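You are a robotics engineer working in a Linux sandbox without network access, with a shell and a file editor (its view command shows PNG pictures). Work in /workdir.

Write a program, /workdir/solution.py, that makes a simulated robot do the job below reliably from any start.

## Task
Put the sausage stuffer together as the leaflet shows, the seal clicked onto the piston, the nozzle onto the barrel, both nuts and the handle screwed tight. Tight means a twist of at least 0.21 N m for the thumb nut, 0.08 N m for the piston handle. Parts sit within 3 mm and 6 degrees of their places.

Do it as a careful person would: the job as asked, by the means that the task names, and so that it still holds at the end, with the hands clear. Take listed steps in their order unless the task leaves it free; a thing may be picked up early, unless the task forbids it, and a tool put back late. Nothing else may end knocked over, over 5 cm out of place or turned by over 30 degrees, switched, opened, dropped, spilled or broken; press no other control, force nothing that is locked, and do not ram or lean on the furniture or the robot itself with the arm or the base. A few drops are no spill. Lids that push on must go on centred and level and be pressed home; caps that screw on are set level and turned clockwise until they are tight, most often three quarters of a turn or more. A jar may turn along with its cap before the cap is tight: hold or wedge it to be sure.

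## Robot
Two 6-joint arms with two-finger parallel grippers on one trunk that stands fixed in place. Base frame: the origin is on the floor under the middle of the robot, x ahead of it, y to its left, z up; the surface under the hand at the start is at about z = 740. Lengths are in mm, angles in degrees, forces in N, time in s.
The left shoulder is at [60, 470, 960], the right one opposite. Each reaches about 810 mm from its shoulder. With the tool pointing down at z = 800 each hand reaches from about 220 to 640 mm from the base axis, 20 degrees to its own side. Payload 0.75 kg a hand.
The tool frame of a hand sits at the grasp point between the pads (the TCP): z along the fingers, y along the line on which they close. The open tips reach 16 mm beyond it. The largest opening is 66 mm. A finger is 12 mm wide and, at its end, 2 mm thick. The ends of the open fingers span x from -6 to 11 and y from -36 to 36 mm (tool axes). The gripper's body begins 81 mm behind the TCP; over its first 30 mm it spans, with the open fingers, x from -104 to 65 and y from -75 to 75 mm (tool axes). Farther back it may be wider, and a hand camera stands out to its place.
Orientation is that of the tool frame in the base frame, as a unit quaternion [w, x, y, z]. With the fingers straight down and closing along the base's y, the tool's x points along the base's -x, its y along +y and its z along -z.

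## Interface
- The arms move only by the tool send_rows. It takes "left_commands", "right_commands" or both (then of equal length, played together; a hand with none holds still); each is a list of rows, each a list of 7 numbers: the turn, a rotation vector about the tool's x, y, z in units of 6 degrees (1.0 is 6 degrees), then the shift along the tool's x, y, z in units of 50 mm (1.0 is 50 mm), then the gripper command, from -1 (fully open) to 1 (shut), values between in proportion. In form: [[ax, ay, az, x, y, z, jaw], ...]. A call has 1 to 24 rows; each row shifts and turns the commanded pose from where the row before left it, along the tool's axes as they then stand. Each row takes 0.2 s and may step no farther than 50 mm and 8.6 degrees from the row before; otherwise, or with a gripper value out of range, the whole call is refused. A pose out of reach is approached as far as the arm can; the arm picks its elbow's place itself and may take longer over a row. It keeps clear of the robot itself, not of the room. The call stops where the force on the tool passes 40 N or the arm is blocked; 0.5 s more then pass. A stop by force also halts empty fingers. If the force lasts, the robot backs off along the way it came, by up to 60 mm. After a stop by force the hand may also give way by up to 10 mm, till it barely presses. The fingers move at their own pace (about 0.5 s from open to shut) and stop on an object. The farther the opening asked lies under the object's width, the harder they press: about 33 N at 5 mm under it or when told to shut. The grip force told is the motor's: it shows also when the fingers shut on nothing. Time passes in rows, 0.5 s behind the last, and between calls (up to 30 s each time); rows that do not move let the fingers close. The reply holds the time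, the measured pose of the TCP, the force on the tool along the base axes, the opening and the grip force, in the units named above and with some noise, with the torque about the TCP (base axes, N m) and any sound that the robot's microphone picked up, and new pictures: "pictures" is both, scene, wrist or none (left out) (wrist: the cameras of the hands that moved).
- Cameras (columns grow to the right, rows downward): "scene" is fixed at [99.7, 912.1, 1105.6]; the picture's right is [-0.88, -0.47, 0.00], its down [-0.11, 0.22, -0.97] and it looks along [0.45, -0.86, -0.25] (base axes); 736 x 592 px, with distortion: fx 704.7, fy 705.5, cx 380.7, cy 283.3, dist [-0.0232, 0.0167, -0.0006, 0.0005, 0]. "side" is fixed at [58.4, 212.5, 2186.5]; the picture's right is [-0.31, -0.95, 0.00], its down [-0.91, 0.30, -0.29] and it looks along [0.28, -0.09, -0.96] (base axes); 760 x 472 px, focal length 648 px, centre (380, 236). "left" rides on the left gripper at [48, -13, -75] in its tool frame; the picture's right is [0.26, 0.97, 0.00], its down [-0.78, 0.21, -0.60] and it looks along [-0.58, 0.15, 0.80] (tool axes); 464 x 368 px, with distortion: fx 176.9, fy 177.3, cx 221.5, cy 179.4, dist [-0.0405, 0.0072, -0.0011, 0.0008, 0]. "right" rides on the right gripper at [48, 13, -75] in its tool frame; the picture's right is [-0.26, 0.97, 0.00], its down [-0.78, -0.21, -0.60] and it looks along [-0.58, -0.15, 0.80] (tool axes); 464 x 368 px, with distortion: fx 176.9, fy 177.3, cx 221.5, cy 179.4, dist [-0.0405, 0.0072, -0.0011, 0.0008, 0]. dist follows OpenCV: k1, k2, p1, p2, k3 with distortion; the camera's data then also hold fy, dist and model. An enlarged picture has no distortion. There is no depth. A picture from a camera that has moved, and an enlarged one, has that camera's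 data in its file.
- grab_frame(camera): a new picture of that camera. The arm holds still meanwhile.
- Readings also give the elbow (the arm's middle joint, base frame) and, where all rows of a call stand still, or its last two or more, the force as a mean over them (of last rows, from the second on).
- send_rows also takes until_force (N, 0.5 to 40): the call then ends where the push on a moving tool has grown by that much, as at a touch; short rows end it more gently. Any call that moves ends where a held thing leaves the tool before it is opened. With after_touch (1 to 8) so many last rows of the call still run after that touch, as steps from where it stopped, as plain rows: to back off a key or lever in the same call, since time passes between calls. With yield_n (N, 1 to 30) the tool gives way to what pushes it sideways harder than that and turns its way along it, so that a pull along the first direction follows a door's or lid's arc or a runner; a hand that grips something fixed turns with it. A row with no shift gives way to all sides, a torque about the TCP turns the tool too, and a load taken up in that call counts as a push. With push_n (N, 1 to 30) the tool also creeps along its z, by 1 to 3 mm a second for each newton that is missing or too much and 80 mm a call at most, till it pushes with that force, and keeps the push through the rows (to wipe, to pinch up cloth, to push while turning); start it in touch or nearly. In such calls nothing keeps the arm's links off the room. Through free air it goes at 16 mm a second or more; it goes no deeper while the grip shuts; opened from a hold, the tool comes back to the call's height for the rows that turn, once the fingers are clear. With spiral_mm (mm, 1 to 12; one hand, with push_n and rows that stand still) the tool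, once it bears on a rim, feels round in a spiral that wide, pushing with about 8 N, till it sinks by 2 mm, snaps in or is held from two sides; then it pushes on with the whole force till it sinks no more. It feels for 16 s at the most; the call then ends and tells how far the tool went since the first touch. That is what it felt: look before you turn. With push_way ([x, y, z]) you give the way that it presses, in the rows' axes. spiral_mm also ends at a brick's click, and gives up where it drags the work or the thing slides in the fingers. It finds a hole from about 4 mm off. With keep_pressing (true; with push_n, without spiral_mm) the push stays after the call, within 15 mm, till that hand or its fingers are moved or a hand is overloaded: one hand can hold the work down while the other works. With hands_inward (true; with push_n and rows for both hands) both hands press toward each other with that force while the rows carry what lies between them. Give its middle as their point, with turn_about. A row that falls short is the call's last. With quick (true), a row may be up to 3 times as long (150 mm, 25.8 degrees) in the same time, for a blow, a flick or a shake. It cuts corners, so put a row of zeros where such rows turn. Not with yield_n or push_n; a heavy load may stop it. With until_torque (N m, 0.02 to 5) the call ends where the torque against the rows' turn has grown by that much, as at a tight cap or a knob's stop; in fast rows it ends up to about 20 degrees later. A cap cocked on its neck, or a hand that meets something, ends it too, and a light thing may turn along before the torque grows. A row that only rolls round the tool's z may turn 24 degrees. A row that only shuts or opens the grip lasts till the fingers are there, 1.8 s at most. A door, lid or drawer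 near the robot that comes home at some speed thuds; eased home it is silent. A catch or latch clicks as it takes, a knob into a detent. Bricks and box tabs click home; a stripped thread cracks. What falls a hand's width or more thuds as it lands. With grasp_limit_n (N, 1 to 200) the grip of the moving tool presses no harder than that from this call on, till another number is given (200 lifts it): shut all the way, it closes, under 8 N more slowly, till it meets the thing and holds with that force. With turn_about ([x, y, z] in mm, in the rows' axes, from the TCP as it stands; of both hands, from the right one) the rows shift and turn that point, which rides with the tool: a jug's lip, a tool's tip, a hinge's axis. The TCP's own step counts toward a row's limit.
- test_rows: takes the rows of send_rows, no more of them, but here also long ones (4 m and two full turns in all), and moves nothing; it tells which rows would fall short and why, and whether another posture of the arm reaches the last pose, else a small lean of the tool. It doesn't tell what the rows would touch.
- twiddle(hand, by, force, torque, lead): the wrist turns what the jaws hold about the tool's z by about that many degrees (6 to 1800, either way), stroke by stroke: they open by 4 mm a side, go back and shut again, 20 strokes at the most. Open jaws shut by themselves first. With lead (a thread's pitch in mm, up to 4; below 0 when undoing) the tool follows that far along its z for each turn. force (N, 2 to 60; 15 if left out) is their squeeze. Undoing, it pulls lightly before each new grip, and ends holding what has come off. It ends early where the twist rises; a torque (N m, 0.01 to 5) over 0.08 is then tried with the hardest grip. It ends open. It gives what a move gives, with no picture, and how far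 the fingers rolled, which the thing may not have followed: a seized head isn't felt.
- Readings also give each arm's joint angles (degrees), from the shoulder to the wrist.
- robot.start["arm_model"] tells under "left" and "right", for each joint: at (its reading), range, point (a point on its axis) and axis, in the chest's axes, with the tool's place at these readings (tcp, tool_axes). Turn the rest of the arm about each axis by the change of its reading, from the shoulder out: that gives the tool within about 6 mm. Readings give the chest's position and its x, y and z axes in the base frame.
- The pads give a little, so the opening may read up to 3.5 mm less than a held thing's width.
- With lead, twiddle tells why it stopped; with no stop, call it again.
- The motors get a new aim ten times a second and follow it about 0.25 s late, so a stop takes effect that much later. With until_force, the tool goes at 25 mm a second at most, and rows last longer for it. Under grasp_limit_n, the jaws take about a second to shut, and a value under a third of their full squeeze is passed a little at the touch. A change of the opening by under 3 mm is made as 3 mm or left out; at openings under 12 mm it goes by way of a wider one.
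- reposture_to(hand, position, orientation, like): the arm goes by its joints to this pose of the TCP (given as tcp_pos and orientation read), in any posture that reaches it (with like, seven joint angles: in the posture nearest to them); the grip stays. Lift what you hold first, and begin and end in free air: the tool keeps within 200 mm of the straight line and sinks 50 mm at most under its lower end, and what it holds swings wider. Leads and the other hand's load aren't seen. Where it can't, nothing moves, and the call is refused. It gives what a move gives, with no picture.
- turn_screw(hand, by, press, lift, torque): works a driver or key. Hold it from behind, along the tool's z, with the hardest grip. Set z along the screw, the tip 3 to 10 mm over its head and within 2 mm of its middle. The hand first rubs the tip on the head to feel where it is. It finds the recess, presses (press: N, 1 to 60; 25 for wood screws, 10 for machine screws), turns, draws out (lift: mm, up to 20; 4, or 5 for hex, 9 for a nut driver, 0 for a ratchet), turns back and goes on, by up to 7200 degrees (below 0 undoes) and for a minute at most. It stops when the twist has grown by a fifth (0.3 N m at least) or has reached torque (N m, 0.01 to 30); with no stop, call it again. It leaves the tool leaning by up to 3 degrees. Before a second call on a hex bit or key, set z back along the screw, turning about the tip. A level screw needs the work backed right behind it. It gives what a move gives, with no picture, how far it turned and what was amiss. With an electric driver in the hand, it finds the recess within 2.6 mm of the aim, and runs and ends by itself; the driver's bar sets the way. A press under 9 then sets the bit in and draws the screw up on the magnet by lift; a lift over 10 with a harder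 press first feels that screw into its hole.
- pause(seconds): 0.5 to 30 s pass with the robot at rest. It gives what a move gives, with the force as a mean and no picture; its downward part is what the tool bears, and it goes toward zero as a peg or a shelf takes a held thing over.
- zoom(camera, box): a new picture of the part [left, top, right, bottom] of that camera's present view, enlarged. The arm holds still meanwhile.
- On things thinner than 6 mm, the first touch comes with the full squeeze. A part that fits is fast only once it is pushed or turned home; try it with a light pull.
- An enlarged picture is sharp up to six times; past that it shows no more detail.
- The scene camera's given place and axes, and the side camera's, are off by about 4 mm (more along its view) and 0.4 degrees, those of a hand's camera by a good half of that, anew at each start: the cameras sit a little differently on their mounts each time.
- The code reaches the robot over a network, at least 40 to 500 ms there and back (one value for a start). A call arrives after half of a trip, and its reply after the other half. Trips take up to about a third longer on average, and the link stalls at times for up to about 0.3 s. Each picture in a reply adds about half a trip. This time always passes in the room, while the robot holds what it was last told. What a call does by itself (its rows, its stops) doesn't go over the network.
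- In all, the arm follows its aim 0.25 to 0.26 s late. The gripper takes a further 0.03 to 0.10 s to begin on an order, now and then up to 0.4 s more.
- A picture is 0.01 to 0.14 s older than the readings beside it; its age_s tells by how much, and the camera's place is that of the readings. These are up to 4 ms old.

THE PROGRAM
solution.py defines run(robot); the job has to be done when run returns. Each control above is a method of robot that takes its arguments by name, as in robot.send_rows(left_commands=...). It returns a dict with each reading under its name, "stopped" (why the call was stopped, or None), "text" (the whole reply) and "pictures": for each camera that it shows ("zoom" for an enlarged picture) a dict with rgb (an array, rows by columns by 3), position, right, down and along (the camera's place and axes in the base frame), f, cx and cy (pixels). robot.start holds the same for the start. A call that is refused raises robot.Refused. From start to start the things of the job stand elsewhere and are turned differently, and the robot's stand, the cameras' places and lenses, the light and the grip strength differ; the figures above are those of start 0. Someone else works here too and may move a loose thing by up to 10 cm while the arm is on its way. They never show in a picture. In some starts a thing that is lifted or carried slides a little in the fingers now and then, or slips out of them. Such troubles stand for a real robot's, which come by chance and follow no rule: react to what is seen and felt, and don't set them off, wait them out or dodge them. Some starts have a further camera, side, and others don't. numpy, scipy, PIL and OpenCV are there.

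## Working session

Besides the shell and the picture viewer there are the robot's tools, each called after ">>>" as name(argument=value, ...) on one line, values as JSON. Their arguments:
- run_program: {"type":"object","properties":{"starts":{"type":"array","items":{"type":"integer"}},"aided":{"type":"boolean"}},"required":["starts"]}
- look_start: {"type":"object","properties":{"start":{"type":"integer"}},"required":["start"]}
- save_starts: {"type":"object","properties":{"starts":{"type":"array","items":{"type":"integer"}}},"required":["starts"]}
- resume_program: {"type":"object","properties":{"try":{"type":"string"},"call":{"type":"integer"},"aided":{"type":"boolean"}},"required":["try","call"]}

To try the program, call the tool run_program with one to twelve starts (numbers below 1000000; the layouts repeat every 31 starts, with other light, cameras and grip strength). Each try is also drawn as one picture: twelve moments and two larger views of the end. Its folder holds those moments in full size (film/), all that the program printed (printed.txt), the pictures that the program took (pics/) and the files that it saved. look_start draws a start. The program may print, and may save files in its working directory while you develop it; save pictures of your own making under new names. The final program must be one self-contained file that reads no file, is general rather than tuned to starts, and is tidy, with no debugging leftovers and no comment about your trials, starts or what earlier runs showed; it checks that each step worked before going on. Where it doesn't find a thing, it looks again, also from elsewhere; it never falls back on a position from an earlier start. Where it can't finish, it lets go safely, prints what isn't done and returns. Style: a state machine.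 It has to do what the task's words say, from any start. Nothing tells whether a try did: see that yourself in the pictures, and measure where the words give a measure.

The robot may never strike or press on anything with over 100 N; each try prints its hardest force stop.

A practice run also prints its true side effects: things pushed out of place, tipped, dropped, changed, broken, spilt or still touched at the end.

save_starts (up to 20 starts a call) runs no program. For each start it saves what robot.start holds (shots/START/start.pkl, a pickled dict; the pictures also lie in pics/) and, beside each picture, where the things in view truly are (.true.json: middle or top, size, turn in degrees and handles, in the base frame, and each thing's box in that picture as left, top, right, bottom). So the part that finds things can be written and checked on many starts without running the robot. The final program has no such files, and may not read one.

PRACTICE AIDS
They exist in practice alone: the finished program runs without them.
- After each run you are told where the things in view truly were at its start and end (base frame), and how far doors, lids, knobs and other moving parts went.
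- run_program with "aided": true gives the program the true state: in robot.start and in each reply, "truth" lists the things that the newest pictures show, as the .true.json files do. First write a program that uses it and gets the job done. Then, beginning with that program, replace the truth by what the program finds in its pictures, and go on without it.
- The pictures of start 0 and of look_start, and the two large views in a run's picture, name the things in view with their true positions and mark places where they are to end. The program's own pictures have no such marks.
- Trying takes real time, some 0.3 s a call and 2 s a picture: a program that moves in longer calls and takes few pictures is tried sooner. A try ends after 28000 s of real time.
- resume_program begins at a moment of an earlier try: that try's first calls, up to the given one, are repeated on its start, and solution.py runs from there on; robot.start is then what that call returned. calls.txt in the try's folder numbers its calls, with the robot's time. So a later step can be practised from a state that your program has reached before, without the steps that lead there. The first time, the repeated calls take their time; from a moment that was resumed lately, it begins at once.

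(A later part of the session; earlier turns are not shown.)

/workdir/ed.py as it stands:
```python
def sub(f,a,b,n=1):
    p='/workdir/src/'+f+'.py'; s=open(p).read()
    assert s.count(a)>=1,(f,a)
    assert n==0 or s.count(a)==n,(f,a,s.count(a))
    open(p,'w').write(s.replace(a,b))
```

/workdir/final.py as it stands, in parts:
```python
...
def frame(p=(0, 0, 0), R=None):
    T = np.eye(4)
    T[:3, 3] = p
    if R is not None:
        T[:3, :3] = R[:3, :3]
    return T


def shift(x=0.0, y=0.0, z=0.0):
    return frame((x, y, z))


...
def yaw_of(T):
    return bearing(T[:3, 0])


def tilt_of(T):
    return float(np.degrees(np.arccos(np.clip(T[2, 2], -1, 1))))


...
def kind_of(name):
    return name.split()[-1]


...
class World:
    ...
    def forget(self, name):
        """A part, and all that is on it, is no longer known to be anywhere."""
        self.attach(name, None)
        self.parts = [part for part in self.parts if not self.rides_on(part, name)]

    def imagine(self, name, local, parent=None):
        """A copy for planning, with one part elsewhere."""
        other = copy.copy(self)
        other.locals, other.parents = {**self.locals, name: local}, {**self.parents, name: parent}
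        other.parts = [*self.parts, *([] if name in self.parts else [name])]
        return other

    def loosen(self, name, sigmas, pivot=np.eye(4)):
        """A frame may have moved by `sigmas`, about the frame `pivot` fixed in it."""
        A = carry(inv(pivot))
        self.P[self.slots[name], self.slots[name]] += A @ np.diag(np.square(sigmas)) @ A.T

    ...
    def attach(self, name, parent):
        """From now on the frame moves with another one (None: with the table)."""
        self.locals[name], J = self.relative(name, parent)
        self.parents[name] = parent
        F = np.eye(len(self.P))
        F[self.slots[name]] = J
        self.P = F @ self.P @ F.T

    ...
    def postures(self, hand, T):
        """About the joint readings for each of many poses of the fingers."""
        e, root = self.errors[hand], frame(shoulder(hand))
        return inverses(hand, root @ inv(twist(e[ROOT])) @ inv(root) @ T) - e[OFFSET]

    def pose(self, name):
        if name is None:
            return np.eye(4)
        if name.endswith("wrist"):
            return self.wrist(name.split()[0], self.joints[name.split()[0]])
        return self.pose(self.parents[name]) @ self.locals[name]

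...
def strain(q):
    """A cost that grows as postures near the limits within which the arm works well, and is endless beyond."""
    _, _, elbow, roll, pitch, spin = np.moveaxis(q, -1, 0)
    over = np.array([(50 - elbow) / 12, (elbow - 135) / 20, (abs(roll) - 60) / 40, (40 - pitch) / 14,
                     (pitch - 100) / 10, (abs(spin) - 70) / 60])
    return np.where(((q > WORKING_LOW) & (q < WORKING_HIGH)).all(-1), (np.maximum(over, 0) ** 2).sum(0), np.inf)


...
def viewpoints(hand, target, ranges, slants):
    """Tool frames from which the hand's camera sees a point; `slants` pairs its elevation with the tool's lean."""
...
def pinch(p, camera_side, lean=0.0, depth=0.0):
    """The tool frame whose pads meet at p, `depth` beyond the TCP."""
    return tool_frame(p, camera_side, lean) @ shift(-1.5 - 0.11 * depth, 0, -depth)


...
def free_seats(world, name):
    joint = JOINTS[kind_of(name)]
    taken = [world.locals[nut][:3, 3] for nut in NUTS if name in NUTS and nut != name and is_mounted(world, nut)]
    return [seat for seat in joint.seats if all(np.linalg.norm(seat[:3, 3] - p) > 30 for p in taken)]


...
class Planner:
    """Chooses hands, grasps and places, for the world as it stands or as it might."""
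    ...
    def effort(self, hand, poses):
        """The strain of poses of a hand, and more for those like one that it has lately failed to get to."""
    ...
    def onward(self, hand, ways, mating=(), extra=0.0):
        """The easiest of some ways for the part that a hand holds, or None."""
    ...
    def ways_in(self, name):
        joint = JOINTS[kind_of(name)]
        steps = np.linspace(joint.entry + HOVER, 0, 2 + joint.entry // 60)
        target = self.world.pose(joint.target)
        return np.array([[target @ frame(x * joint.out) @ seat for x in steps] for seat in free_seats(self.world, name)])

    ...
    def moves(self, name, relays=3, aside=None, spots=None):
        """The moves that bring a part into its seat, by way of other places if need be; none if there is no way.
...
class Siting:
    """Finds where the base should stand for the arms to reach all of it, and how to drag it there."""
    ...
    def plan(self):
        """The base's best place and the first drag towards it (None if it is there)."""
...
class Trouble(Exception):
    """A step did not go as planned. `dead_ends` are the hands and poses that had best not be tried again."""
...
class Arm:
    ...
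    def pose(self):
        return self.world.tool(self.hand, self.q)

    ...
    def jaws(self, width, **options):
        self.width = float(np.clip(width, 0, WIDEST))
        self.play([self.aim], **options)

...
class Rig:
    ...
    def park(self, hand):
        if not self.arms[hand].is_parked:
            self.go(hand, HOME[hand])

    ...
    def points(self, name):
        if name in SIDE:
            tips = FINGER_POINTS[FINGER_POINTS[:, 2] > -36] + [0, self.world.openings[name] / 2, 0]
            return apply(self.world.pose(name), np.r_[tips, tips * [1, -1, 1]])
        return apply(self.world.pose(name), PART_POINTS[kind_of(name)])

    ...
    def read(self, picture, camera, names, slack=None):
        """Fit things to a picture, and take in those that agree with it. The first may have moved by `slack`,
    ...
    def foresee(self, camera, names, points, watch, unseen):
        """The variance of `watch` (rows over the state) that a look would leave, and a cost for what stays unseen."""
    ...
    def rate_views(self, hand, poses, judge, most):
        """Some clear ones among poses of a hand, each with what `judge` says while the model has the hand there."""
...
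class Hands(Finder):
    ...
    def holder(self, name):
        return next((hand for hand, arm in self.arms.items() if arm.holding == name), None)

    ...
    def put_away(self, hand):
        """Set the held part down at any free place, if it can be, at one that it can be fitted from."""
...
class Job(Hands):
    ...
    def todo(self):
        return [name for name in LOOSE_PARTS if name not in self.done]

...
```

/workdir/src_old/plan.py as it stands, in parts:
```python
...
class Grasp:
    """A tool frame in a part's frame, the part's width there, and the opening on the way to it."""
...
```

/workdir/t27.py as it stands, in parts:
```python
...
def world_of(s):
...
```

```bash
cd /workdir && cat src/room.py src/route.py src/drag.py
```

```text
from world import *

# --------------------------------------------------------------- clearance


def prism(hx, hy, r, z0, z1, T=np.eye(4), wall=1e6):
    """A solid for distance tests: a rounded rectangle, hollow if `wall` is given, from z0 to z1."""
    return T @ shift(z=(z0 + z1) / 2), (hx, hy, r, wall, (z1 - z0) / 2)


def cylinder(r, z0, z1, T=np.eye(4), wall=1e6):
    return prism(r, r, r, z0, z1, T, wall)


def box(x0, x1, y0, y1, z0, z1):
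    return prism((x1 - x0) / 2, (y1 - y0) / 2, 0, z0, z1, shift((x0 + x1) / 2, (y0 + y1) / 2))


def limb(a, b, r):
    return cylinder(r, -r / 2, np.linalg.norm(b - a) + r / 2, frame(a, swing(UP, b - a)))


SOLIDS = {
    "base": [prism(62.5, 100, 19.5, 0, PLATE), cylinder(47.2, PLATE, CUP_TOP, wall=6.4),
             *[cylinder(r, 0, z, shift(y=y)) for y in (POST_Y, -POST_Y) for r, z in ((8, POST_SHOULDER), (4, STUD_TOP))]],
    "barrel": [cylinder(40.5, 0, BARREL_TOP, wall=2.6), cylinder(12.5, 40, SPIGOT_X, shift(z=OUTLET_Z) @ ry(90))],
    "nozzle": [cylinder(15, 0, 30, ry(90)), cylinder(9, 30, 100, ry(90))],
    "piston": [cylinder(36, 0, FLANGE), cylinder(29, 0, HUB_TOP), cylinder(7.8, 0, ROD_TOP), cylinder(4, 0, PISTON_TOP)],
    "seal": [cylinder(36.5, 0, 12, wall=7.2)],
    "bridge": [prism(17, 93, 16.5, 0, BRIDGE_THICKNESS)],
    "nut": [cylinder(15.5, 0, 19)],
    "handle": [cylinder(13, 0, 30), cylinder(8.5, -50, 50, shift(z=20) @ ry(90))],
    "tray": [prism(160, 140, 20, 0, 10, wall=5)],
}
# The two rests on the left tray that the nozzle lies on at first, in the nozzle's frame, and that frame in the tray's.
CRADLE, CRADLED = [box(9, 17, -19.5, 19.5, -20, 1), box(70, 78, -12.5, 12.5, -20, 1)], shift(8, 75, 24)
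ROBOT = [box(-400, 180, -630, 630, 0, 830), *[cylinder(80, -130, 40, frame(shoulder(hand))) for hand in SIDE]]
TRAYS = ("left tray", "right tray")
BERTH = {"arm": 15, "robot": 6, "clutter": 5}


def gripper_body(hand):
    y = -12.6 * SIDE[hand]
    return [box(-23, 23, -76, 76, -101, -76), box(-38, 25, -22, 22, -145, -101), box(25, 65, y - 12, y + 12, -100, -76),
            prism(23.5, 24, 0, -14, 14, shift(-88, 0, -121) @ ry(27)), box(-72, -38, -22, 22, -140, -112)]


def skin(solids, spacing):
    """Points on the surface of solids."""
    points = []
    for T, (hx, hy, r, _, hz) in solids:
        corners = oblong(hx, hy, r, int(r * 1.6 / spacing) + 2)
        sides = zip(corners, np.roll(corners, -1, 0))
        ring = np.concatenate([np.linspace(a, b, int(np.ceil(np.linalg.norm(b - a) / spacing - 1e-6)), endpoint=False)
                               for a, b in sides])
        points += [apply(T, np.c_[ring, np.full(len(ring), z)]) for z in np.linspace(-hz, hz, int(2 * hz / spacing) + 2)]
    return np.concatenate(points)


def finger_points():
    z = np.r_[16, 12, 7, np.arange(0, -72, -8.0)]
    x0, x1, y0, y1 = (np.interp(z, FINGER[:, 0], FINGER[:, k]) for k in (1, 2, 3, 4))
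    x0, x1 = np.minimum(x0, TIP_X - 8), np.maximum(x1, TIP_X + 8)
    return np.concatenate([np.c_[x0 + s * (x1 - x0), y, z] for s in (0, 0.33, 0.67, 1) for y in (y0, y1)])


FINGER_POINTS = finger_points()
BODY_POINTS = {hand: skin(gripper_body(hand), 12) for hand in SIDE}
PART_POINTS = {kind: skin(solids, 12) for kind, solids in SOLIDS.items()}


def floor_height(world, points):
    """The height of what a loose part would rest on at each point."""
    height = np.full(len(points), TABLE)
    for name, half, rise in [(tray, (157, 137), TRAY_FLOOR - TABLE) for tray in TRAYS] + [("base", (62, 100), PLATE)]:
        if name in world.parts:
            height[(abs(apply(inv(world.pose(name)), points)[:, :2]) < half).all(1)] = TABLE + rise
    return height


def work_area(world):
    """Least and greatest x and y of the part of the table that the trays show to be there."""
    corners = np.concatenate([apply(world.pose(tray), PART_POINTS["tray"])[:, :2] for tray in TRAYS])
    return corners.min(0), corners.max(0)


def cradle_pose(world):
    """Where the cradle is. While the nozzle lies in it, that tells it better than the tray does."""
    T = world.pose("left tray") @ CRADLED
    if world.footing("nozzle") == "nozzle":
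        nozzle = world.pose("nozzle")
        if gap(nozzle, T)[0] < 40 and nozzle[2, 3] > T[2, 3] - 3 and abs(wrap(yaw_of(nozzle) - yaw_of(T))) < 12:
            return shift(*nozzle[:2, 3], T[2, 3]) @ rz(yaw_of(nozzle))
    return T


def thing_solids(world):
    found = [("table", *box(-400, 1500, -1500, 1500, 0, TABLE))] + [("robot", *solid) for solid in ROBOT]
    for name in world.parts:
        T = world.pose(name)
        found += [(name, T @ local, size) for local, size in SOLIDS[kind_of(name)]]
        if name in TRAYS:
            found.append(("table", *prism(160, 140, 20, 0, TRAY_FLOOR - TABLE, T)))
        if name == "left tray":
            found += [("cradle", cradle_pose(world) @ local, size) for local, size in CRADLE]
    if all(tray in world.parts for tray in TRAYS):
        back = max(world.pose(name)[0, 3] + (170 if name in TRAYS else 130)
                   for name in (*TRAYS, "base") if name in world.parts)
        found.append(("clutter", *prism(300, 1500, 0, -100, 300, shift(back, 0, TABLE) @ ry(15) @ shift(300))))
    return found


def arm_solids(world, hand):
    T, points, half = world.pose(hand), chain(hand, world.joints[hand])[1], world.openings[hand] / 2
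    solids = gripper_body(hand) + [box(-28, 28, -half - 28, half + 28, -76, -25),
                                   box(-18, 16, -half - 20, half + 20, -25, 16)]
    if world.screwing == hand:
        solids += [cylinder(110, -150, -76), cylinder(half + 32, -76, -25)]
    limbs = [limb(a, b, 45) for a, b in zip(points[1:4], [*points[2:4], apply(T, (0, 0, -150))])]
    return [("arm", T @ local, size) for local, size in solids] + [("arm", *solid) for solid in limbs]


class Room:
    """What one arm has to keep clear of, as the world model stands."""

    def __init__(self, world, hand, things=True, other_arm=True, table_weight=1.0):
        self.world, self.hand = world, hand
        found = (thing_solids(world) if things else []) + (arm_solids(world, OTHER[hand]) if other_arm else [])
        self.names = np.array([name for name, _, _ in found])
        self.back = np.array([inv(T)[:3] for _, T, _ in found], np.float32)
        self.sizes = np.array([size for _, _, size in found], np.float32)
        self.berth = np.array([BERTH.get(name, 0) for name in self.names], np.float32)
        self.weight = np.where(self.names == "table", table_weight, 1.0)

    def distances(self, points, which=slice(None)):
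        X = self.back[which] @ np.r_[points.T, [np.ones(len(points))]].astype(np.float32)
        hx, hy, r, wall, hz = self.sizes[which].T[:, :, None]
        a, b = abs(X[:, 0]) - hx + r, abs(X[:, 1]) - hy + r
        flat = np.hypot(np.maximum(a, 0), np.maximum(b, 0)) + np.minimum(np.maximum(a, b), 0) - r
        flat, up = np.maximum(flat, -flat - wall), abs(X[:, 2]) - hz
        inside = np.minimum(np.maximum(flat, up), 0)
        return np.hypot(np.maximum(flat, 0), np.maximum(up, 0)) + inside - self.berth[which, None]

    def nearest(self, points, ignore=(), within=40):
        """The least distance from the points to any solid."""
        middle = (points.min(0) + points.max(0)) / 2
        near = self.distances(middle[None])[:, 0] < np.linalg.norm(points - middle, axis=1).max() + within
        for name in ignore:
            near &= self.names != name
        return float((self.distances(points, near).min(1) * self.weight[near]).min(initial=within))

    def gaps(self, points, ignore=()):
        """The distance from each point to the nearest solid."""
        return self.distances(points, ~np.isin(self.names, ignore)).min(0, initial=1000)

    def finger_room(self, T, opening, ignore=()):
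        finger = FINGER_POINTS + [0, opening / 2, 0]
        return self.nearest(apply(T, np.r_[finger, finger * [1, -1, 1]]), ignore)

    def clearance(self, q, opening, load=(), mating=(), T=None, enough=-np.inf):
        """Room to spare for the arm at q; no more is tested once it is under `enough`. `load` lists the
        carried parts with their poses in the hand. They may touch the things `mating`."""
        T = self.world.tool(self.hand, q) if T is None else T
        carried = [name for name, _ in load]
        least = self.finger_room(T, opening, carried)
        if least > enough:
            least = min(least, self.nearest(apply(T, BODY_POINTS[self.hand]), carried) - 2)
        for name, local in load:
            if least > enough:
                least = min(least, self.nearest(apply(T @ local, PART_POINTS[kind_of(name)]), [*carried, *mating]))
        if least > enough:
            joints = chain(self.hand, q)[1]
            arm = np.r_[np.linspace(joints[2], joints[3], 9), np.linspace(joints[3], apply(T, (0, 0, -150)), 3)]
            least = min(least, self.nearest(arm, carried, 80) - 40)
        return least
from room import *

# ------------------------------------------------------ postures and routes

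WORKING_LOW = np.array([-75, -75, 27, -120, 16, -158])
WORKING_HIGH = np.array([125, 66, 160, 120, 118, 158])


def strain(q):
    """A cost that grows as postures near the limits within which the arm works well, and is endless beyond."""
    _, _, elbow, roll, pitch, spin = np.moveaxis(q, -1, 0)
    over = np.array([(50 - elbow) / 12, (elbow - 135) / 20, (abs(roll) - 60) / 40, (40 - pitch) / 14,
                     (pitch - 100) / 10, (abs(spin) - 70) / 60])
    return np.where(((q > WORKING_LOW) & (q < WORKING_HIGH)).all(-1), (np.maximum(over, 0) ** 2).sum(0), np.inf)


def lifted(hand, q, rise):
    """The posture with the tool that much higher, drawn in towards the shoulder as far as needed."""
    T = forward(hand, q)
    inward = heading(bearing(shoulder(hand) - T[:3, 3]))
    for back in range(0, 260, 20):
        high = inverse(hand, frame(rise * UP + back * inward) @ T, q)
        if high is not None and high[2] > min(q[2], 35) - 1:
            return high if high[4] < JOINT_HIGH[4] - 4 and abs(high - q)[3:].max() < 120 else None
    return None


def between(hand, a, b):
    """Postures from a to b, some 25 mm apart, with the tool's tilt changing evenly."""
    A, B = forward(hand, a), forward(hand, b)
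    count = int(max(abs(b - a) / [3, 3, 4, 6, 6, 7])) + 1
    path = []
    for s in np.arange(1, count + 1) / count:
        q = a + s * (b - a)
        T = forward(hand, q)
        up = T[:3, :3] @ ((1 - s) * A[2, :3] + s * B[2, :3])
        level = inverse(hand, about(apply(T, (0, 0, -WRIST_TO_TCP)), swing(up, UP)) @ T, q)
        path.append((q, level))
    steps = np.diff([a] + [q if level is None else level for q, level in path], axis=0)
    even = abs(steps).max() < 14 and all(level is not None and 12 < level[4] < 122 and abs(level).max() < 170
                                         for _, level in path)
    return [level if even else q for q, level in path]


def route(room, start, goal, opening, load=()):
    """A joint path that keeps clear of everything, or None."""
    hand, known = room.hand, {}

    def clearance(q):
        key = tuple(q.round(2))
        if key not in known:
            known[key] = room.clearance(q, opening, load)
        return known[key]

    def free(path):
        """Near a tight start or goal less room will do."""
        for q in sorted(path, key=lambda q: hash(q[1])):
            T = forward(hand, q)
            if clearance(q) < min(margin, *[spare - 2.5 + max(0.15 * (gap(T, end)[0] - alongside), -1)
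                                            for end, spare in ends]):
                return False
        return True

    def paced(path):
        """The path with shorter steps where it is tight."""
        return [a + (b - a) * share for a, b in zip([start, *path], path)
                for share in ((0.5, 1) if min(clearance(a), clearance(b)) < 15 else (1,))]

    ends = [(forward(hand, q), clearance(q)) for q in (start, goal)]
    for margin, alongside, patience in ((28, 0, 25), (12, 0, 90), (10, 100, 90)):
        firsts, lasts = [(0, start)], [(0, goal)]
        for rise in (40, 90, 150, 220, 300):
            for found, q in ((firsts, start), (lasts, goal)):
                high = lifted(hand, q, rise)
                if high is not None and free(between(hand, q, high)):
                    found.append((rise, high))
        options = [(up + down, [a, b]) for up, a in firsts for down, b in lasts]
        for share in (0.5, 0.0, 1.0):
            for fold in (85, 105):
                via = start + share * (goal - start)
                via[1:5] = 65 - fold, fold, 0, 100
                options += [(cost + 600, [a, via, b]) for cost, (a, b) in options[:len(firsts) * len(lasts)]]
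        for _, vias in sorted(options, key=lambda option: option[0])[:patience]:
            stops = [start, *vias, goal]
            legs = [between(hand, a, b) for a, b in zip(stops, stops[1:]) if a is not b]
            if all(free(leg) for leg in legs):
                return paced([q for leg in legs for q in leg])
    return None


def viewpoints(hand, target, ranges, slants):
    """Tool frames from which the hand's camera sees a point; `slants` pairs its elevation with the tool's lean."""
    home, found = bearing(shoulder(hand) - target), []
    for distance in ranges:
        for side in home + np.arange(-100, 101, 25):
            for height, lean in slants:
                T = tool_frame((0, 0, 0), side - 10 * SIDE[hand], lean)
                eye = apply(frame(target) @ rz(side) @ ry(-height), (distance, 0, 0))
                found.append(frame(eye - (T @ CAMERA_MOUNT[hand])[:3, 3]) @ T)
    found = np.array(found)
    return found[(strain(inverses(hand, found)) < 3) & (found[:, 0, 3] > 170)]
from plan import *

# ------------------------------------------------------- placing the base

Drag = namedtuple("Drag", "move post blockers")
DRAG_COST, DRAG_STEP, DRAG_STEPS, UNREACHABLE = 4.0, 15.0, 12, 1000.0
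PIVOT_ARM = 160.0   # drawn sideways by a post, the base turns about a point this far from that post
BASE_RIM = np.concatenate([oblong(62.5, 100, 19.5, 3), *[[(x, y), (-x, -y)] for x, y in
                           ((62.5, 0), (62.5, 40), (62.5, -40), (0, 100))]]) @ [1, 1j]


class Chart:
    """Distances to the things in a room, at one height, for points given as complex numbers."""

    def __init__(self, room, height, only=None, ignore=()):
        x, y = np.meshgrid(np.arange(0, 800, 5.0), np.arange(-500, 500, 5.0), indexing="ij")
        ignore = [*ignore, *[name for name in room.names if only is not None and name not in only]]
        self.grid = room.gaps(np.c_[x.ravel(), y.ravel(), np.full(x.size, height)], ignore).reshape(x.shape)

    def __call__(self, z):
        i, j = np.rint(z.real / 5).astype(int), np.rint(z.imag / 5).astype(int) + 100
        return self.grid[np.clip(i, 0, len(self.grid) - 1), np.clip(j, 0, self.grid.shape[1] - 1)]


def level_pose(middle, facing):
    return shift(middle.real, middle.imag, TABLE) @ rz(np.degrees(np.angle(facing)))


def dragged(middle, facing, post, step):
    """The base's middle and facing (complex) after a post at `post` along its y was moved by a small step."""
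    moved = middle + 1j * post * facing + step
    facing = facing * np.exp(-1j * np.sign(post) * (step / facing).real / PIVOT_ARM)
    return moved - 1j * post * facing, facing


class Siting:
    """Finds where the base should stand for the arms to reach all of it, and how to drag it there."""

    def __init__(self, world):
        self.world, self.planner = world, Planner(world)
        self.todo = [name for name in LOOSE_PARTS if not is_mounted(world, name)]
        room, B = self.planner.rooms["left"], world.pose("base")
        self.start = complex(*B[:2, 3]), complex(*B[:2, 0])
        fixed = ["table", *[name for name, _ in world.group("base")]]
        self.small = [name for name in self.todo if kind_of(name) in ("nut", "handle")]
        self.walls = Chart(room, TABLE + 9, ignore=fixed + self.small)
        self.walls.grid = np.minimum(self.walls.grid, np.arange(0, 800, 5.0)[:, None] - work_area(world)[0][0] + 15)
        self.movable = {name: Chart(room, TABLE + 9, only=[name]) for name in self.small}
        self.headroom = Chart(room, TABLE + CUP_FLOOR + OUTLET_Z, ignore=fixed + ["barrel", "nozzle"])
        self.takers = {name: [hand for hand in SIDE if self.planner.take(name, GRASPS[kind_of(name)], [hand])]
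                       for name in self.small}

    def rim(self, chart, middle, facing):
        return chart(middle[..., None] + facing[..., None] * BASE_RIM).min(-1)

    def overhead(self, hand, z, height):
        """The strain of an upright tool over points."""
        T = np.tile(np.eye(4), (len(z), 1, 1))
        outward = z - complex(*shoulder(hand)[:2])
        T[:, 0, 3], T[:, 2, 3] = abs(outward), height
        return strain(self.world.postures(hand, frame(shoulder(hand) * [1, 1, 0]) @ rz(-45 * SIDE[hand]) @ T
                                          @ tool_frame((0, 0, 0), 180)))

    def screw_cost(self, name, z, height):
        return np.min([self.overhead(hand, z, height) + RELAY_COST * (hand not in self.takers[name])
                       for hand in SIDE], 0)

    def rough_cost(self, middle, facing):
        """About how hard the rest of the job would be with the base there."""
        cost = sum((np.maximum(abs(middle - complex(*shoulder(hand)[:2])) - 640, 0) / 35) ** 2 for hand in SIDE)
        if "handle" in self.todo:
            cost += self.screw_cost("handle", middle, TABLE + 250)
        nuts = [nut for nut in NUTS if nut in self.todo]
        cost += np.min([sum((self.screw_cost(nut, middle + 1j * y * facing, TABLE + 210) for nut, y in zip(nuts, posts)),
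                            np.zeros(len(middle))) for posts in ((POST_Y, -POST_Y), (-POST_Y, POST_Y))], 0)
        if "nozzle" in self.todo:
            line = middle[:, None] + facing[:, None] * np.array([80, 105, 130, 160, 190])
            cost += (np.maximum(28 - (self.headroom(line) + [0, 0, -4, 4, 6]).min(1), 0) / 3.5) ** 2
            cost += (np.maximum(abs(line[:, 2] - complex(*shoulder("left")[:2])) - 620, 0) / 35) ** 2
        return cost

    def candidates(self):
        """Ways of up to three drags: rough cost, end pose, and the first drag's post, step and length."""
        middle, facing = (np.array([z]) for z in self.start)
        least = min(7.0, self.rim(self.walls, middle, facing)[0] - 1)
        spent, first, hit = np.zeros(1), np.zeros((1, 3), complex), np.zeros((1, len(self.small)), bool)
        found = [(self.rough_cost(middle, facing), spent, middle, facing, first)]
        posts, steps = (a.ravel() for a in np.meshgrid([POST_Y, -POST_Y], DRAG_STEP * np.exp(np.arange(24) * 1j * np.pi / 12)))
        for depth in range(3):
            k, j = np.divmod(np.arange(len(middle) * len(posts)), len(posts))
            m, f, h, reached = middle[k], facing[k], hit[k], []
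            for n in range(1, DRAG_STEPS + 1):
                m, f = dragged(m, f, posts[j], steps[j])
                arms = np.min([abs(m + 1j * posts[j] * f - complex(*shoulder(hand)[:2])) for hand in SIDE], 0)
                ok = (self.rim(self.walls, m, f) > least) & (arms < 700)
                m, f, k, j, h = m[ok], f[ok], k[ok], j[ok], h[ok]
                for i, name in enumerate(self.small):
                    h[:, i] |= self.rim(self.movable[name], m, f) < 12
                cost = spent[k] + DRAG_COST + n * 0.12 + RELAY_COST * (h.sum(1) - hit[k].sum(1))
                how = first[k] if depth else np.c_[posts[j], steps[j], np.full(len(j), n)]
                reached.append((cost, m, f, how, h.copy()))
            spent, middle, facing, first, hit = (np.concatenate(column) for column in zip(*reached))
            order = np.argsort(spent)
            cells = np.rint(np.c_[middle.real / 10, middle.imag / 10, np.angle(facing) / 0.17]) @ [1, 1e3, 1e6]
            keep = order[np.unique(cells[order], return_index=True)[1]]
            cost = spent[keep] + self.rough_cost(middle[keep], facing[keep])
            found.append((cost, spent[keep], middle[keep], facing[keep], first[keep]))
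            keep = keep[np.argsort(np.minimum(cost, spent[keep] + 25) + RANDOM.uniform(0, 12, len(keep)))[:400]]
            spent, middle, facing, first, hit = spent[keep], middle[keep], facing[keep], first[keep], hit[keep]
        return [np.concatenate(column) for column in zip(*found)]

    def true_cost(self, B, limit):
        """The cost of fitting all the rest with the base at B; endless if it is over the limit."""
        world, total = self.world.imagine("base", B), 0.0
        for name in self.todo:
            joint, seat = JOINTS[kind_of(name)], free_seats(world, name)[0]
            if name != "seal":
                moves = Planner(world).moves(name, 3 if name in self.small or rank(world.pose(name)) else 0)
                total += sum(move.cost for move in moves) if moves else UNREACHABLE
                if total > limit:
                    return np.inf
                if moves:
                    seat = inv(world.pose(joint.target)) @ moves[-1].way[-1]
            world = world.imagine(name, seat, joint.target)
        return total

    def drag(self, post, step, count):
        """A drag with its hand and grasp and the small parts that lie in its way, or None."""
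        track = [self.start]
        for _ in range(count):
            track.append(dragged(*track[-1], post, step))
        middle, facing = np.array(track[1:]).T
        blockers = [name for name in self.small if self.rim(self.movable[name], middle, facing).min() < 12]
        world = self.world
        for name in blockers:
            world = world.imagine(name, shift(z=-1000))
        way = [level_pose(*pose) for pose in track[1:]]
        aim = shift(step.real * 4, step.imag * 4) @ way[-1]
        grasps = [g._replace(cost=RANDOM.uniform(0, 1)) for g in post_grasps(post)
                  if apply(aim @ g.pose, GRIPPER_CORNERS)[:, 0].min() > 195]
        move = Planner(world).choose("base", [way], grasps, TRAYS)
        return move and Drag(move, post, blockers)

    def plan(self):
        """The base's best place and the first drag towards it (None if it is there)."""
        rough, spent, middle, facing, first = self.candidates()
        best, tried, drags = (np.inf, None, None), [], {}
        for k in [0, *np.argsort(rough)[:4000]]:
            if len(tried) > (8 if best[0] < UNREACHABLE else 40) or spent[k] > best[0]:
                break
            if not np.isfinite(rough[k]) or any(abs(middle[k] - m) + 90 * abs(facing[k] - f) < 35 for m, f in tried):
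                continue
            how = first[k][0].real, first[k][1], int(first[k][2].real)
            if k and how not in drags:
                drags[how] = self.drag(*how) if len(drags) < 60 else None
            if not k or drags[how]:
                tried.append((middle[k], facing[k]))
                cost = spent[k] + (drags[how].move.cost / 2 if k else 0)
                cost += self.true_cost(level_pose(middle[k], facing[k]), best[0] - cost)
                if cost < best[0]:
                    best = cost, level_pose(middle[k], facing[k]), drags.get(how)
        return best
```

```bash
cd /workdir && cp -r src src_041 && cat src/shapes.py | head -60 && cat ed.py && cat t27.py
```

```text
from kin import *

# ------------------------------------------------------------------ shapes

RED, BLACK, WHITE, STEEL, HIDDEN = range(5)


def revolve(profile, n=48, T=np.eye(4)):
    """Rings of a body of revolution about z; the profile (r, z) runs up its outside."""
    a = np.linspace(0, 2 * np.pi, n, endpoint=False)
    return np.array([apply(T, np.c_[r * np.cos(a), r * np.sin(a), np.full(n, z)]) for r, z in profile])


def extrude(levels, T=np.eye(4)):
    """Rings of a capped solid from (outline, z) pairs, lowest first; outlines run anticlockwise."""
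    rings = [np.c_[np.asarray(o, float), np.full(len(o), z)] for o, z in levels]
    caps = [np.tile(r.mean(0), (len(r), 1)) for r in (rings[0], rings[-1])]
    return apply(T, np.array([caps[0], *rings, caps[1]]))


def oblong(hx, hy, r, n=7):
    points = []
    for k, (sx, sy) in enumerate(((1, 1), (-1, 1), (-1, -1), (1, -1))):
        a = np.radians(90 * k + np.linspace(0, 90, n))
        points += list(np.c_[sx * (hx - r) + r * np.cos(a), sy * (hy - r) + r * np.sin(a)])
    return np.array(points)


def rectangle(x0, x1, y0, y1):
    return [(x1, y0), (x1, y1), (x0, y1), (x0, y0)]


def block(x0, x1, y0, y1, z0, z1, T=np.eye(4)):
    return extrude([(rectangle(x0, x1, y0, y1), z) for z in (z0, z1)], T)


class Mesh:
    """A solid made of lofted rings, with the edges that can show in a picture."""

    def __init__(self, *lofts):
        triangles, edges, colours, surface = [], [], [], []
        for rings, colour in lofts:
            a, d = rings[:-1], rings[1:]
            b, c = np.roll(a, -1, 1), np.roll(d, -1, 1)
            normal = np.cross(c - a, d - b)
            normal /= np.linalg.norm(normal, axis=-1, keepdims=True) + 1e-12
            for corners in ((a, b, c), (a, c, d)):
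                triangles.append(np.stack(corners, 2).reshape(-1, 3, 3))
                colours.append(np.full(len(triangles[-1]), colour))
            closed = np.allclose(rings[0], rings[-1])
            rim = np.stack([a, b, normal, np.roll(normal, 1, 0)], 2)[0 if closed else 1:]
            seam = np.stack([a, d, normal, np.roll(normal, 1, 1)], 2)
            if colour != HIDDEN:
                for group in (rim, seam):
                    edges.append(group.reshape(-1, 4, 3))
                    surface.append(np.full(len(edges[-1]), colour))
        triangles, colours = np.concatenate(triangles), np.concatenate(colours)
        normal = np.cross(triangles[:, 1] - triangles[:, 0], triangles[:, 2] - triangles[:, 0])
        keep = np.linalg.norm(normal, axis=1) > 1e-6
        self.triangles, self.normals, self.colours = triangles[keep], normal[keep], colours[keep]
def sub(f,a,b,n=1):
    p='/workdir/src/'+f+'.py'; s=open(p).read()
    assert s.count(a)>=1,(f,a)
    assert n==0 or s.count(a)==n,(f,a,s.count(a))
    open(p,'w').write(s.replace(a,b))
exec(open('/workdir/t18.py').read().split("if __name__")[0])
L=pickle.load(open('/workdir/layouts.pkl','rb'))
def world_of(s):
    W=World()
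    for h in SIDE: W.joints[h]=inverses(h,HOME[h]); W.openings[h]=66
    for n,ts in L[s].items():
        if n not in NAME: continue
        k=NAME[n]; ts=sorted([t for t in ts if t['centre'][0]<560 or k!='tray'],key=lambda t:-t['centre'][1])
        for i,t in enumerate(ts):
            name=k if k not in('nut','tray') else (('left ','right ') if k=='tray' else ('first ','second '))[i]+k
            T=true_pose(t)
            if k=='tray':
                T[2,3]=740
                if abs(wrap(yaw_of(T)-105))>90: T=T@rz(180)
            W.put(name,T,(.3,)*6)
    return W
if __name__=='__main__':
  for s in range(int(sys.argv[1]),31,int(sys.argv[2])):
    W=world_of(s); t=time.time()
    c,goal,drag=Siting(W).plan()
    print(s,'cost %.1f'%c,goal is not None and fmt(goal),'drag' if drag else '','%.0fs'%(time.time()-t),flush=True)
```

```bash
cd /workdir && cat > e1.py <<'EOF'
from ed import sub
sub('job','''            world.put("seal", shift(z=FLANGE + 1.5) @ rz(yaw_of(world.locals["seal"])), (1.5, 1.5, 4, 4, 4, 1), "piston")
        for _ in range(3):''','''        for _ in range(3):''')
sub('job','''        world.loosen("seal", (0.5, 0.5, 1.5, 1, 1, 0.1))
''','''        world.put("seal", shift(z=FLANGE + 1.5) @ rz(yaw_of(world.locals["seal"])), (1.5, 1.5, 4, 4, 4, 1), "piston")
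''')
sub('job','''            world.attach("seal", None)
            raise Trouble("the seal is not on the piston")''','''            world.forget("seal")
            raise Trouble("the seal is not on the piston")''')
sub('job','''            if name in world.parts and not self.holder(name):
                self.review(name)
''','''            if name in world.parts and not self.holder(name):
                if name in self.todo[:1] and self.troubles[STATE_OF[name]] % 3 == 2:
                    world.forget(name)
                else:
                    self.review(name)
''')
sub('job','''            self.park(hand)

    def review''','''            self.park(hand)
            if self.arms[hand].is_free:
                self.arms[hand].jaws(WIDEST)

    def review''')
sub('job','''        if way is None or (kind_of(name) in SCREWS and tilt_of(world.locals[name]) < 155):
            return self.put_away(hand)
''','''        if way is None:
            world.dead_ends += [(hand, T) for T in ways[:1, -1] @ inv(world.locals[name])]
        if way is None or (kind_of(name) in SCREWS and tilt_of(world.locals[name]) < 155):
            return self.put_away(hand)
''')
sub('plan','''    "barrel": [Grasp(rz(around) @ pinch((39.5, 0, BARREL_TOP - 10), side, lean), 3 + (lean / 24) ** 2, 26, (lean / 30) ** 2)
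               for around in range(0, 360, 15) for side in (90, -90) for lean in range(-45, 46, 15)],
''','''    "barrel": wall_grasps(range(-30, 31, 15)),
''')
sub('plan','''    "barrel": [], "nozzle": [], "bridge": [],''','''    "barrel": wall_grasps((-45, 45)), "nozzle": [], "bridge": [],''')
sub('plan','''# The grasps, in a part's own frame''','''def wall_grasps(leans):
    return [Grasp(rz(around) @ pinch((39.5, 0, BARREL_TOP - 10), side, lean), 3 + (lean / 24) ** 2, 26, (lean / 20) ** 2)
            for around in range(0, 360, 15) for side in (90, -90) for lean in leans]


# The grasps, in a part's own frame''')
sub('plan','''            giving = strain(world.postures(hand, self.ways_in(name) @ G[:, None, None])).max(2).min(1)''',
'''            giving = self.effort(hand, self.ways_in(name) @ G[:, None, None]).max(2).min(1)''')
sub('plan','''            onward.append((strain(world.postures(hand, poses[:, None] @ G[best])) + giving[best]).min(1))''',
'''            onward.append((self.effort(hand, poses[:, None] @ G[best]) + giving[best]).min(1))''')
sub('fitting','''        self.joint = JOINTS[kind_of(self.name)]

    def place(self, height):
        return self.world.pose(self.joint.target) @ frame(height * self.joint.out) @ self.seat
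''','''        self.joint = JOINTS[kind_of(self.name)]
        self.facing = yaw_of(self.world.pose(self.joint.target))

    def place(self, height):
        """Where the part is to be. How the piston is found to be turned doesn't matter for what goes onto it."""
        T = self.world.pose(self.joint.target)
        if self.joint.target == "piston":
            T = T @ rz(self.facing - yaw_of(T))
        return T @ frame(height * self.joint.out) @ self.seat
''')
sub('rig','''                for hand in free:
                    poses = [T for T in viewpoints(hand, points.mean(0), (160, 230, 320), CLOSE_SLANTS)
                             if all(gap(T, old)[0] > 50 for old in tried)]
                    options += self.rate_views(
                        hand, poses, lambda: 1.3 * self.foresee(hand, names, points, watch, unseen), 15)
''','''                for hand in free:
                    for ranges in ((160, 230, 320), (420, 520)):
                        poses = [T for T in viewpoints(hand, points.mean(0), ranges, CLOSE_SLANTS)
                                 if all(gap(T, old)[0] > 50 for old in tried)]
                        views = self.rate_views(
                            hand, poses, lambda: 1.3 * self.foresee(hand, names, points, watch, unseen), 15)
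                        options += views
                        if len(views) > 2:
                            break
''')
EOF
python3 e1.py && (python3 t27.py 0 2 > /tmp/a0.txt 2>&1 & python3 t27.py 1 2 > /tmp/a1.txt 2>&1; wait; sort -n /tmp/a0.txt /tmp/a1.txt)
```

```text
0 cost 13.2 (409.3 -55.8 740.0 | yaw 45.9 tilt 0.0) drag 2s
1 cost 15.7 (367.2 -40.1 740.0 | yaw 54.3 tilt 0.0) drag 2s
2 cost 18.6 (392.5 -34.8 740.0 | yaw -141.6 tilt 0.0) drag 2s
3 cost 24.2 (358.5 -93.4 740.0 | yaw 95.5 tilt 0.0) drag 6s
4 cost 19.2 (392.6 -40.2 740.0 | yaw -176.9 tilt 0.0) drag 3s
5 cost 18.9 (370.8 -28.4 740.0 | yaw 152.0 tilt 0.0) drag 3s
6 cost 17.8 (338.2 -55.8 740.0 | yaw 74.5 tilt 0.0) drag 2s
7 cost 14.3 (375.1 -36.1 740.0 | yaw 18.7 tilt 0.0) drag 2s
8 cost 17.8 (390.6 -51.2 740.0 | yaw -150.3 tilt 0.0) drag 3s
9 cost 23.2 (338.8 -15.5 740.0 | yaw 129.1 tilt 0.0) drag 2s
10 cost 16.1 (296.9 -9.3 740.0 | yaw -11.8 tilt 0.0) drag 2s
11 cost 19.1 (321.2 1.7 740.0 | yaw -2.7 tilt 0.0) drag 3s
12 cost 18.3 (336.0 -22.2 740.0 | yaw 120.2 tilt 0.0) drag 4s
13 cost 20.3 (398.6 -60.3 740.0 | yaw -149.2 tilt 0.0) drag 3s
14 cost 15.8 (395.1 -56.3 740.0 | yaw -177.2 tilt 0.0) drag 2s
15 cost 18.7 (357.7 -37.7 740.0 | yaw 19.7 tilt 0.0) drag 3s
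16 cost 42.4 (382.2 60.2 740.0 | yaw -11.9 tilt 0.0) drag 9s
17 cost 28.9 (340.7 -27.5 740.0 | yaw 16.2 tilt 0.0) drag 7s
18 cost 26.3 (326.4 86.2 740.0 | yaw 0.2 tilt 0.0) drag 9s
19 cost 25.9 (363.0 133.6 740.0 | yaw -58.7 tilt 0.0) drag 3s
20 cost 27.3 (308.4 -11.7 740.0 | yaw 96.8 tilt 0.0) drag 6s
21 cost 16.0 (343.3 -70.6 740.0 | yaw 52.9 tilt 0.0) drag 2s
22 cost 24.0 (273.4 16.8 740.0 | yaw 12.8 tilt 0.0) drag 5s
23 cost 20.2 (368.9 -50.4 740.0 | yaw 65.8 tilt 0.0) drag 4s
24 cost 21.5 (362.0 10.0 740.0 | yaw -142.0 tilt 0.0)  7s
25 cost 25.7 (360.2 -30.3 740.0 | yaw 70.4 tilt 0.0) drag 7s
26 cost 14.3 (399.7 -48.1 740.0 | yaw -158.5 tilt 0.0) drag 3s
27 cost 16.0 (303.9 -76.5 740.0 | yaw -110.7 tilt 0.0) drag 3s
28 cost 26.2 (354.9 55.1 740.0 | yaw 20.9 tilt 0.0) drag 9s
29 cost 43.6 (423.1 -118.2 740.0 | yaw 97.7 tilt 0.0) drag 16s
30 cost 38.6 (320.7 70.2 740.0 | yaw -31.4 tilt 0.0) drag 6s
```

```bash
cd /workdir && cat > t32.py <<'EOF'
exec(open('/workdir/t27.py').read().split("if __name__=='__main__':\n  for s")[0])
for s in map(int,sys.argv[1:]):
    W=world_of(s); S=Siting(W); c,goal,drag=S.plan()
    print(s,'start',fmt(W.pose('base')),'goal',fmt(goal),'cost %.1f'%c)
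    world=W.imagine('base',goal)
    for name in LOOSE_PARTS:
        joint,seat=JOINTS[kind_of(name)],free_seats(world,name)[0]
        if name!='seal':
            mv=Planner(world).moves(name,3)
            print('   ',name,fmt(world.pose(name)),[(m.hand,round(m.cost,1),round(180-tilt_of(m.grasp.pose))) for m in mv])
            if mv: seat=inv(world.pose(joint.target))@mv[-1].way[-1]
        world=world.imagine(name,seat,joint.target)
EOF
python3 t32.py 16 29 30 17 18
```

```text
16 start (518.0 74.0 740.0 | yaw 20.0 tilt 0.0) goal (382.2 60.2 740.0 | yaw -11.9 tilt 0.0) cost 42.4
    barrel (587.0 420.4 744.0 | yaw 178.0 tilt 0.0) [('left', np.float64(0.1), 0)]
    nozzle (494.0 289.3 764.0 | yaw 178.0 tilt 0.0) [('left', np.float64(2.0), 15)]
    piston (556.0 -350.0 744.0 | yaw -62.0 tilt 0.0) [('right', np.float64(0.8), 40)]
    bridge (459.0 -286.0 744.0 | yaw 178.0 tilt 0.0) [('right', np.float64(2.0), 30)]
    first nut (378.0 404.0 744.0 | yaw -62.0 tilt 0.0) [('left', np.float64(1.9), 0)]
    second nut (366.0 -75.0 740.0 | yaw 37.0 tilt 0.0) [('right', np.float64(6.5), 45), ('right', np.float64(1.8), 0)]
    handle (359.0 -325.0 744.0 | yaw -149.0 tilt 0.0) [('right', np.float64(7.7), 20), ('left', np.float64(8.0), 30), ('left', np.float64(1.3), 0)]
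29 start (510.0 -179.0 740.0 | yaw 11.0 tilt 0.0) goal (423.1 -118.2 740.0 | yaw 97.7 tilt 0.0) cost 43.5
    barrel (575.0 172.0 744.0 | yaw -180.0 tilt 0.0) [('left', np.float64(5.6), 30)]
    nozzle (487.0 37.0 764.0 | yaw -180.0 tilt 0.0) [('left', np.float64(0.3), 15)]
    piston (587.0 -505.0 744.0 | yaw 38.0 tilt 0.0) [('right', np.float64(0.2), 20)]
    bridge (484.0 -496.0 744.0 | yaw -172.0 tilt 0.0) [('right', np.float64(0.0), 0)]
    first nut (384.0 264.0 739.0 | yaw -59.0 tilt 0.0) [('left', np.float64(7.7), 15), ('right', np.float64(6.6), 30), ('right', np.float64(1.5), 0)]
    second nut (377.0 -484.0 744.0 | yaw 113.0 tilt 0.0) [('right', np.float64(4.8), 0)]
    handle (324.0 -344.0 740.0 | yaw -78.0 tilt 0.0) [('right', np.float64(0.7), 0)]
30 start (441.0 105.0 740.0 | yaw -88.0 tilt 0.0) goal (306.8 80.6 740.0 | yaw -22.0 tilt 0.0) cost 39.9
    barrel (479.8 577.4 744.0 | yaw -172.0 tilt 0.0) [('left', np.float64(0.0), 0)]
    nozzle (410.5 432.0 764.0 | yaw -172.0 tilt 0.0) [('left', np.float64(2.0), 15)]
    piston (450.0 -257.0 744.0 | yaw 8.0 tilt 0.0) [('right', np.float64(0.9), 40)]
    bridge (323.0 -195.0 744.0 | yaw 169.0 tilt 0.0) [('right', np.float64(3.2), 15)]
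    first nut (540.0 500.0 744.0 | yaw 174.0 tilt 0.0) [('left', np.float64(7.2), 45), ('left', np.float64(1.5), 0)]
    second nut (406.0 -77.0 744.0 | yaw -161.0 tilt 0.0) [('right', np.float64(3.5), 0)]
    handle (246.0 -243.0 744.0 | yaw -113.0 tilt 0.0) [('right', np.float64(11.0), 52), ('left', np.float64(0.5), 0)]
17 start (425.0 28.0 740.0 | yaw -28.0 tilt 0.0) goal (341.0 -31.4 740.0 | yaw 12.9 tilt 0.0) cost 30.1
    barrel (454.0 391.4 744.0 | yaw 178.0 tilt 0.0) [('left', np.float64(0.0), 0)]
    nozzle (361.0 259.3 764.0 | yaw 178.0 tilt 0.0) [('left', np.float64(1.9), 0)]
    piston (399.0 -386.0 744.0 | yaw -53.0 tilt 0.0) [('right', np.float64(0.2), 20)]
    bridge (323.0 -317.0 744.0 | yaw -174.0 tilt 0.0) [('right', np.float64(0.5), 0)]
    first nut (227.0 338.0 744.0 | yaw -76.0 tilt 0.0) [('left', np.float64(6.3), 0)]
    second nut (251.0 -350.0 744.0 | yaw -103.0 tilt 0.0) [('right', np.float64(3.2), 0)]
    handle (236.0 -219.0 744.0 | yaw -105.0 tilt 0.0) [('right', np.float64(7.5), 30), ('right', np.float64(0.0), 0)]
18 start (486.0 154.0 740.0 | yaw 84.0 tilt 0.0) goal (326.4 86.2 740.0 | yaw 0.2 tilt 0.0) cost 26.2
    barrel (526.9 471.9 744.0 | yaw 173.0 tilt 0.0) [('left', np.float64(0.0), 0)]
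    nozzle (423.6 347.9 764.0 | yaw 173.0 tilt 0.0) [('left', np.float64(1.6), 0)]
    piston (514.0 -293.0 744.0 | yaw 8.0 tilt 0.0) [('right', np.float64(0.9), 40)]
    bridge (434.0 -226.0 744.0 | yaw -177.0 tilt 0.0) [('right', np.float64(1.9), 30)]
    first nut (468.0 363.0 744.0 | yaw -15.0 tilt 0.0) [('left', np.float64(1.5), 0)]
    second nut (412.0 -45.0 740.0 | yaw -54.0 tilt 0.0) [('right', np.float64(1.8), 0)]
    handle (332.0 -130.0 744.0 | yaw -1.0 tilt 0.0) [('right', np.float64(6.7), 20), ('left', np.float64(1.3), 0)]
```

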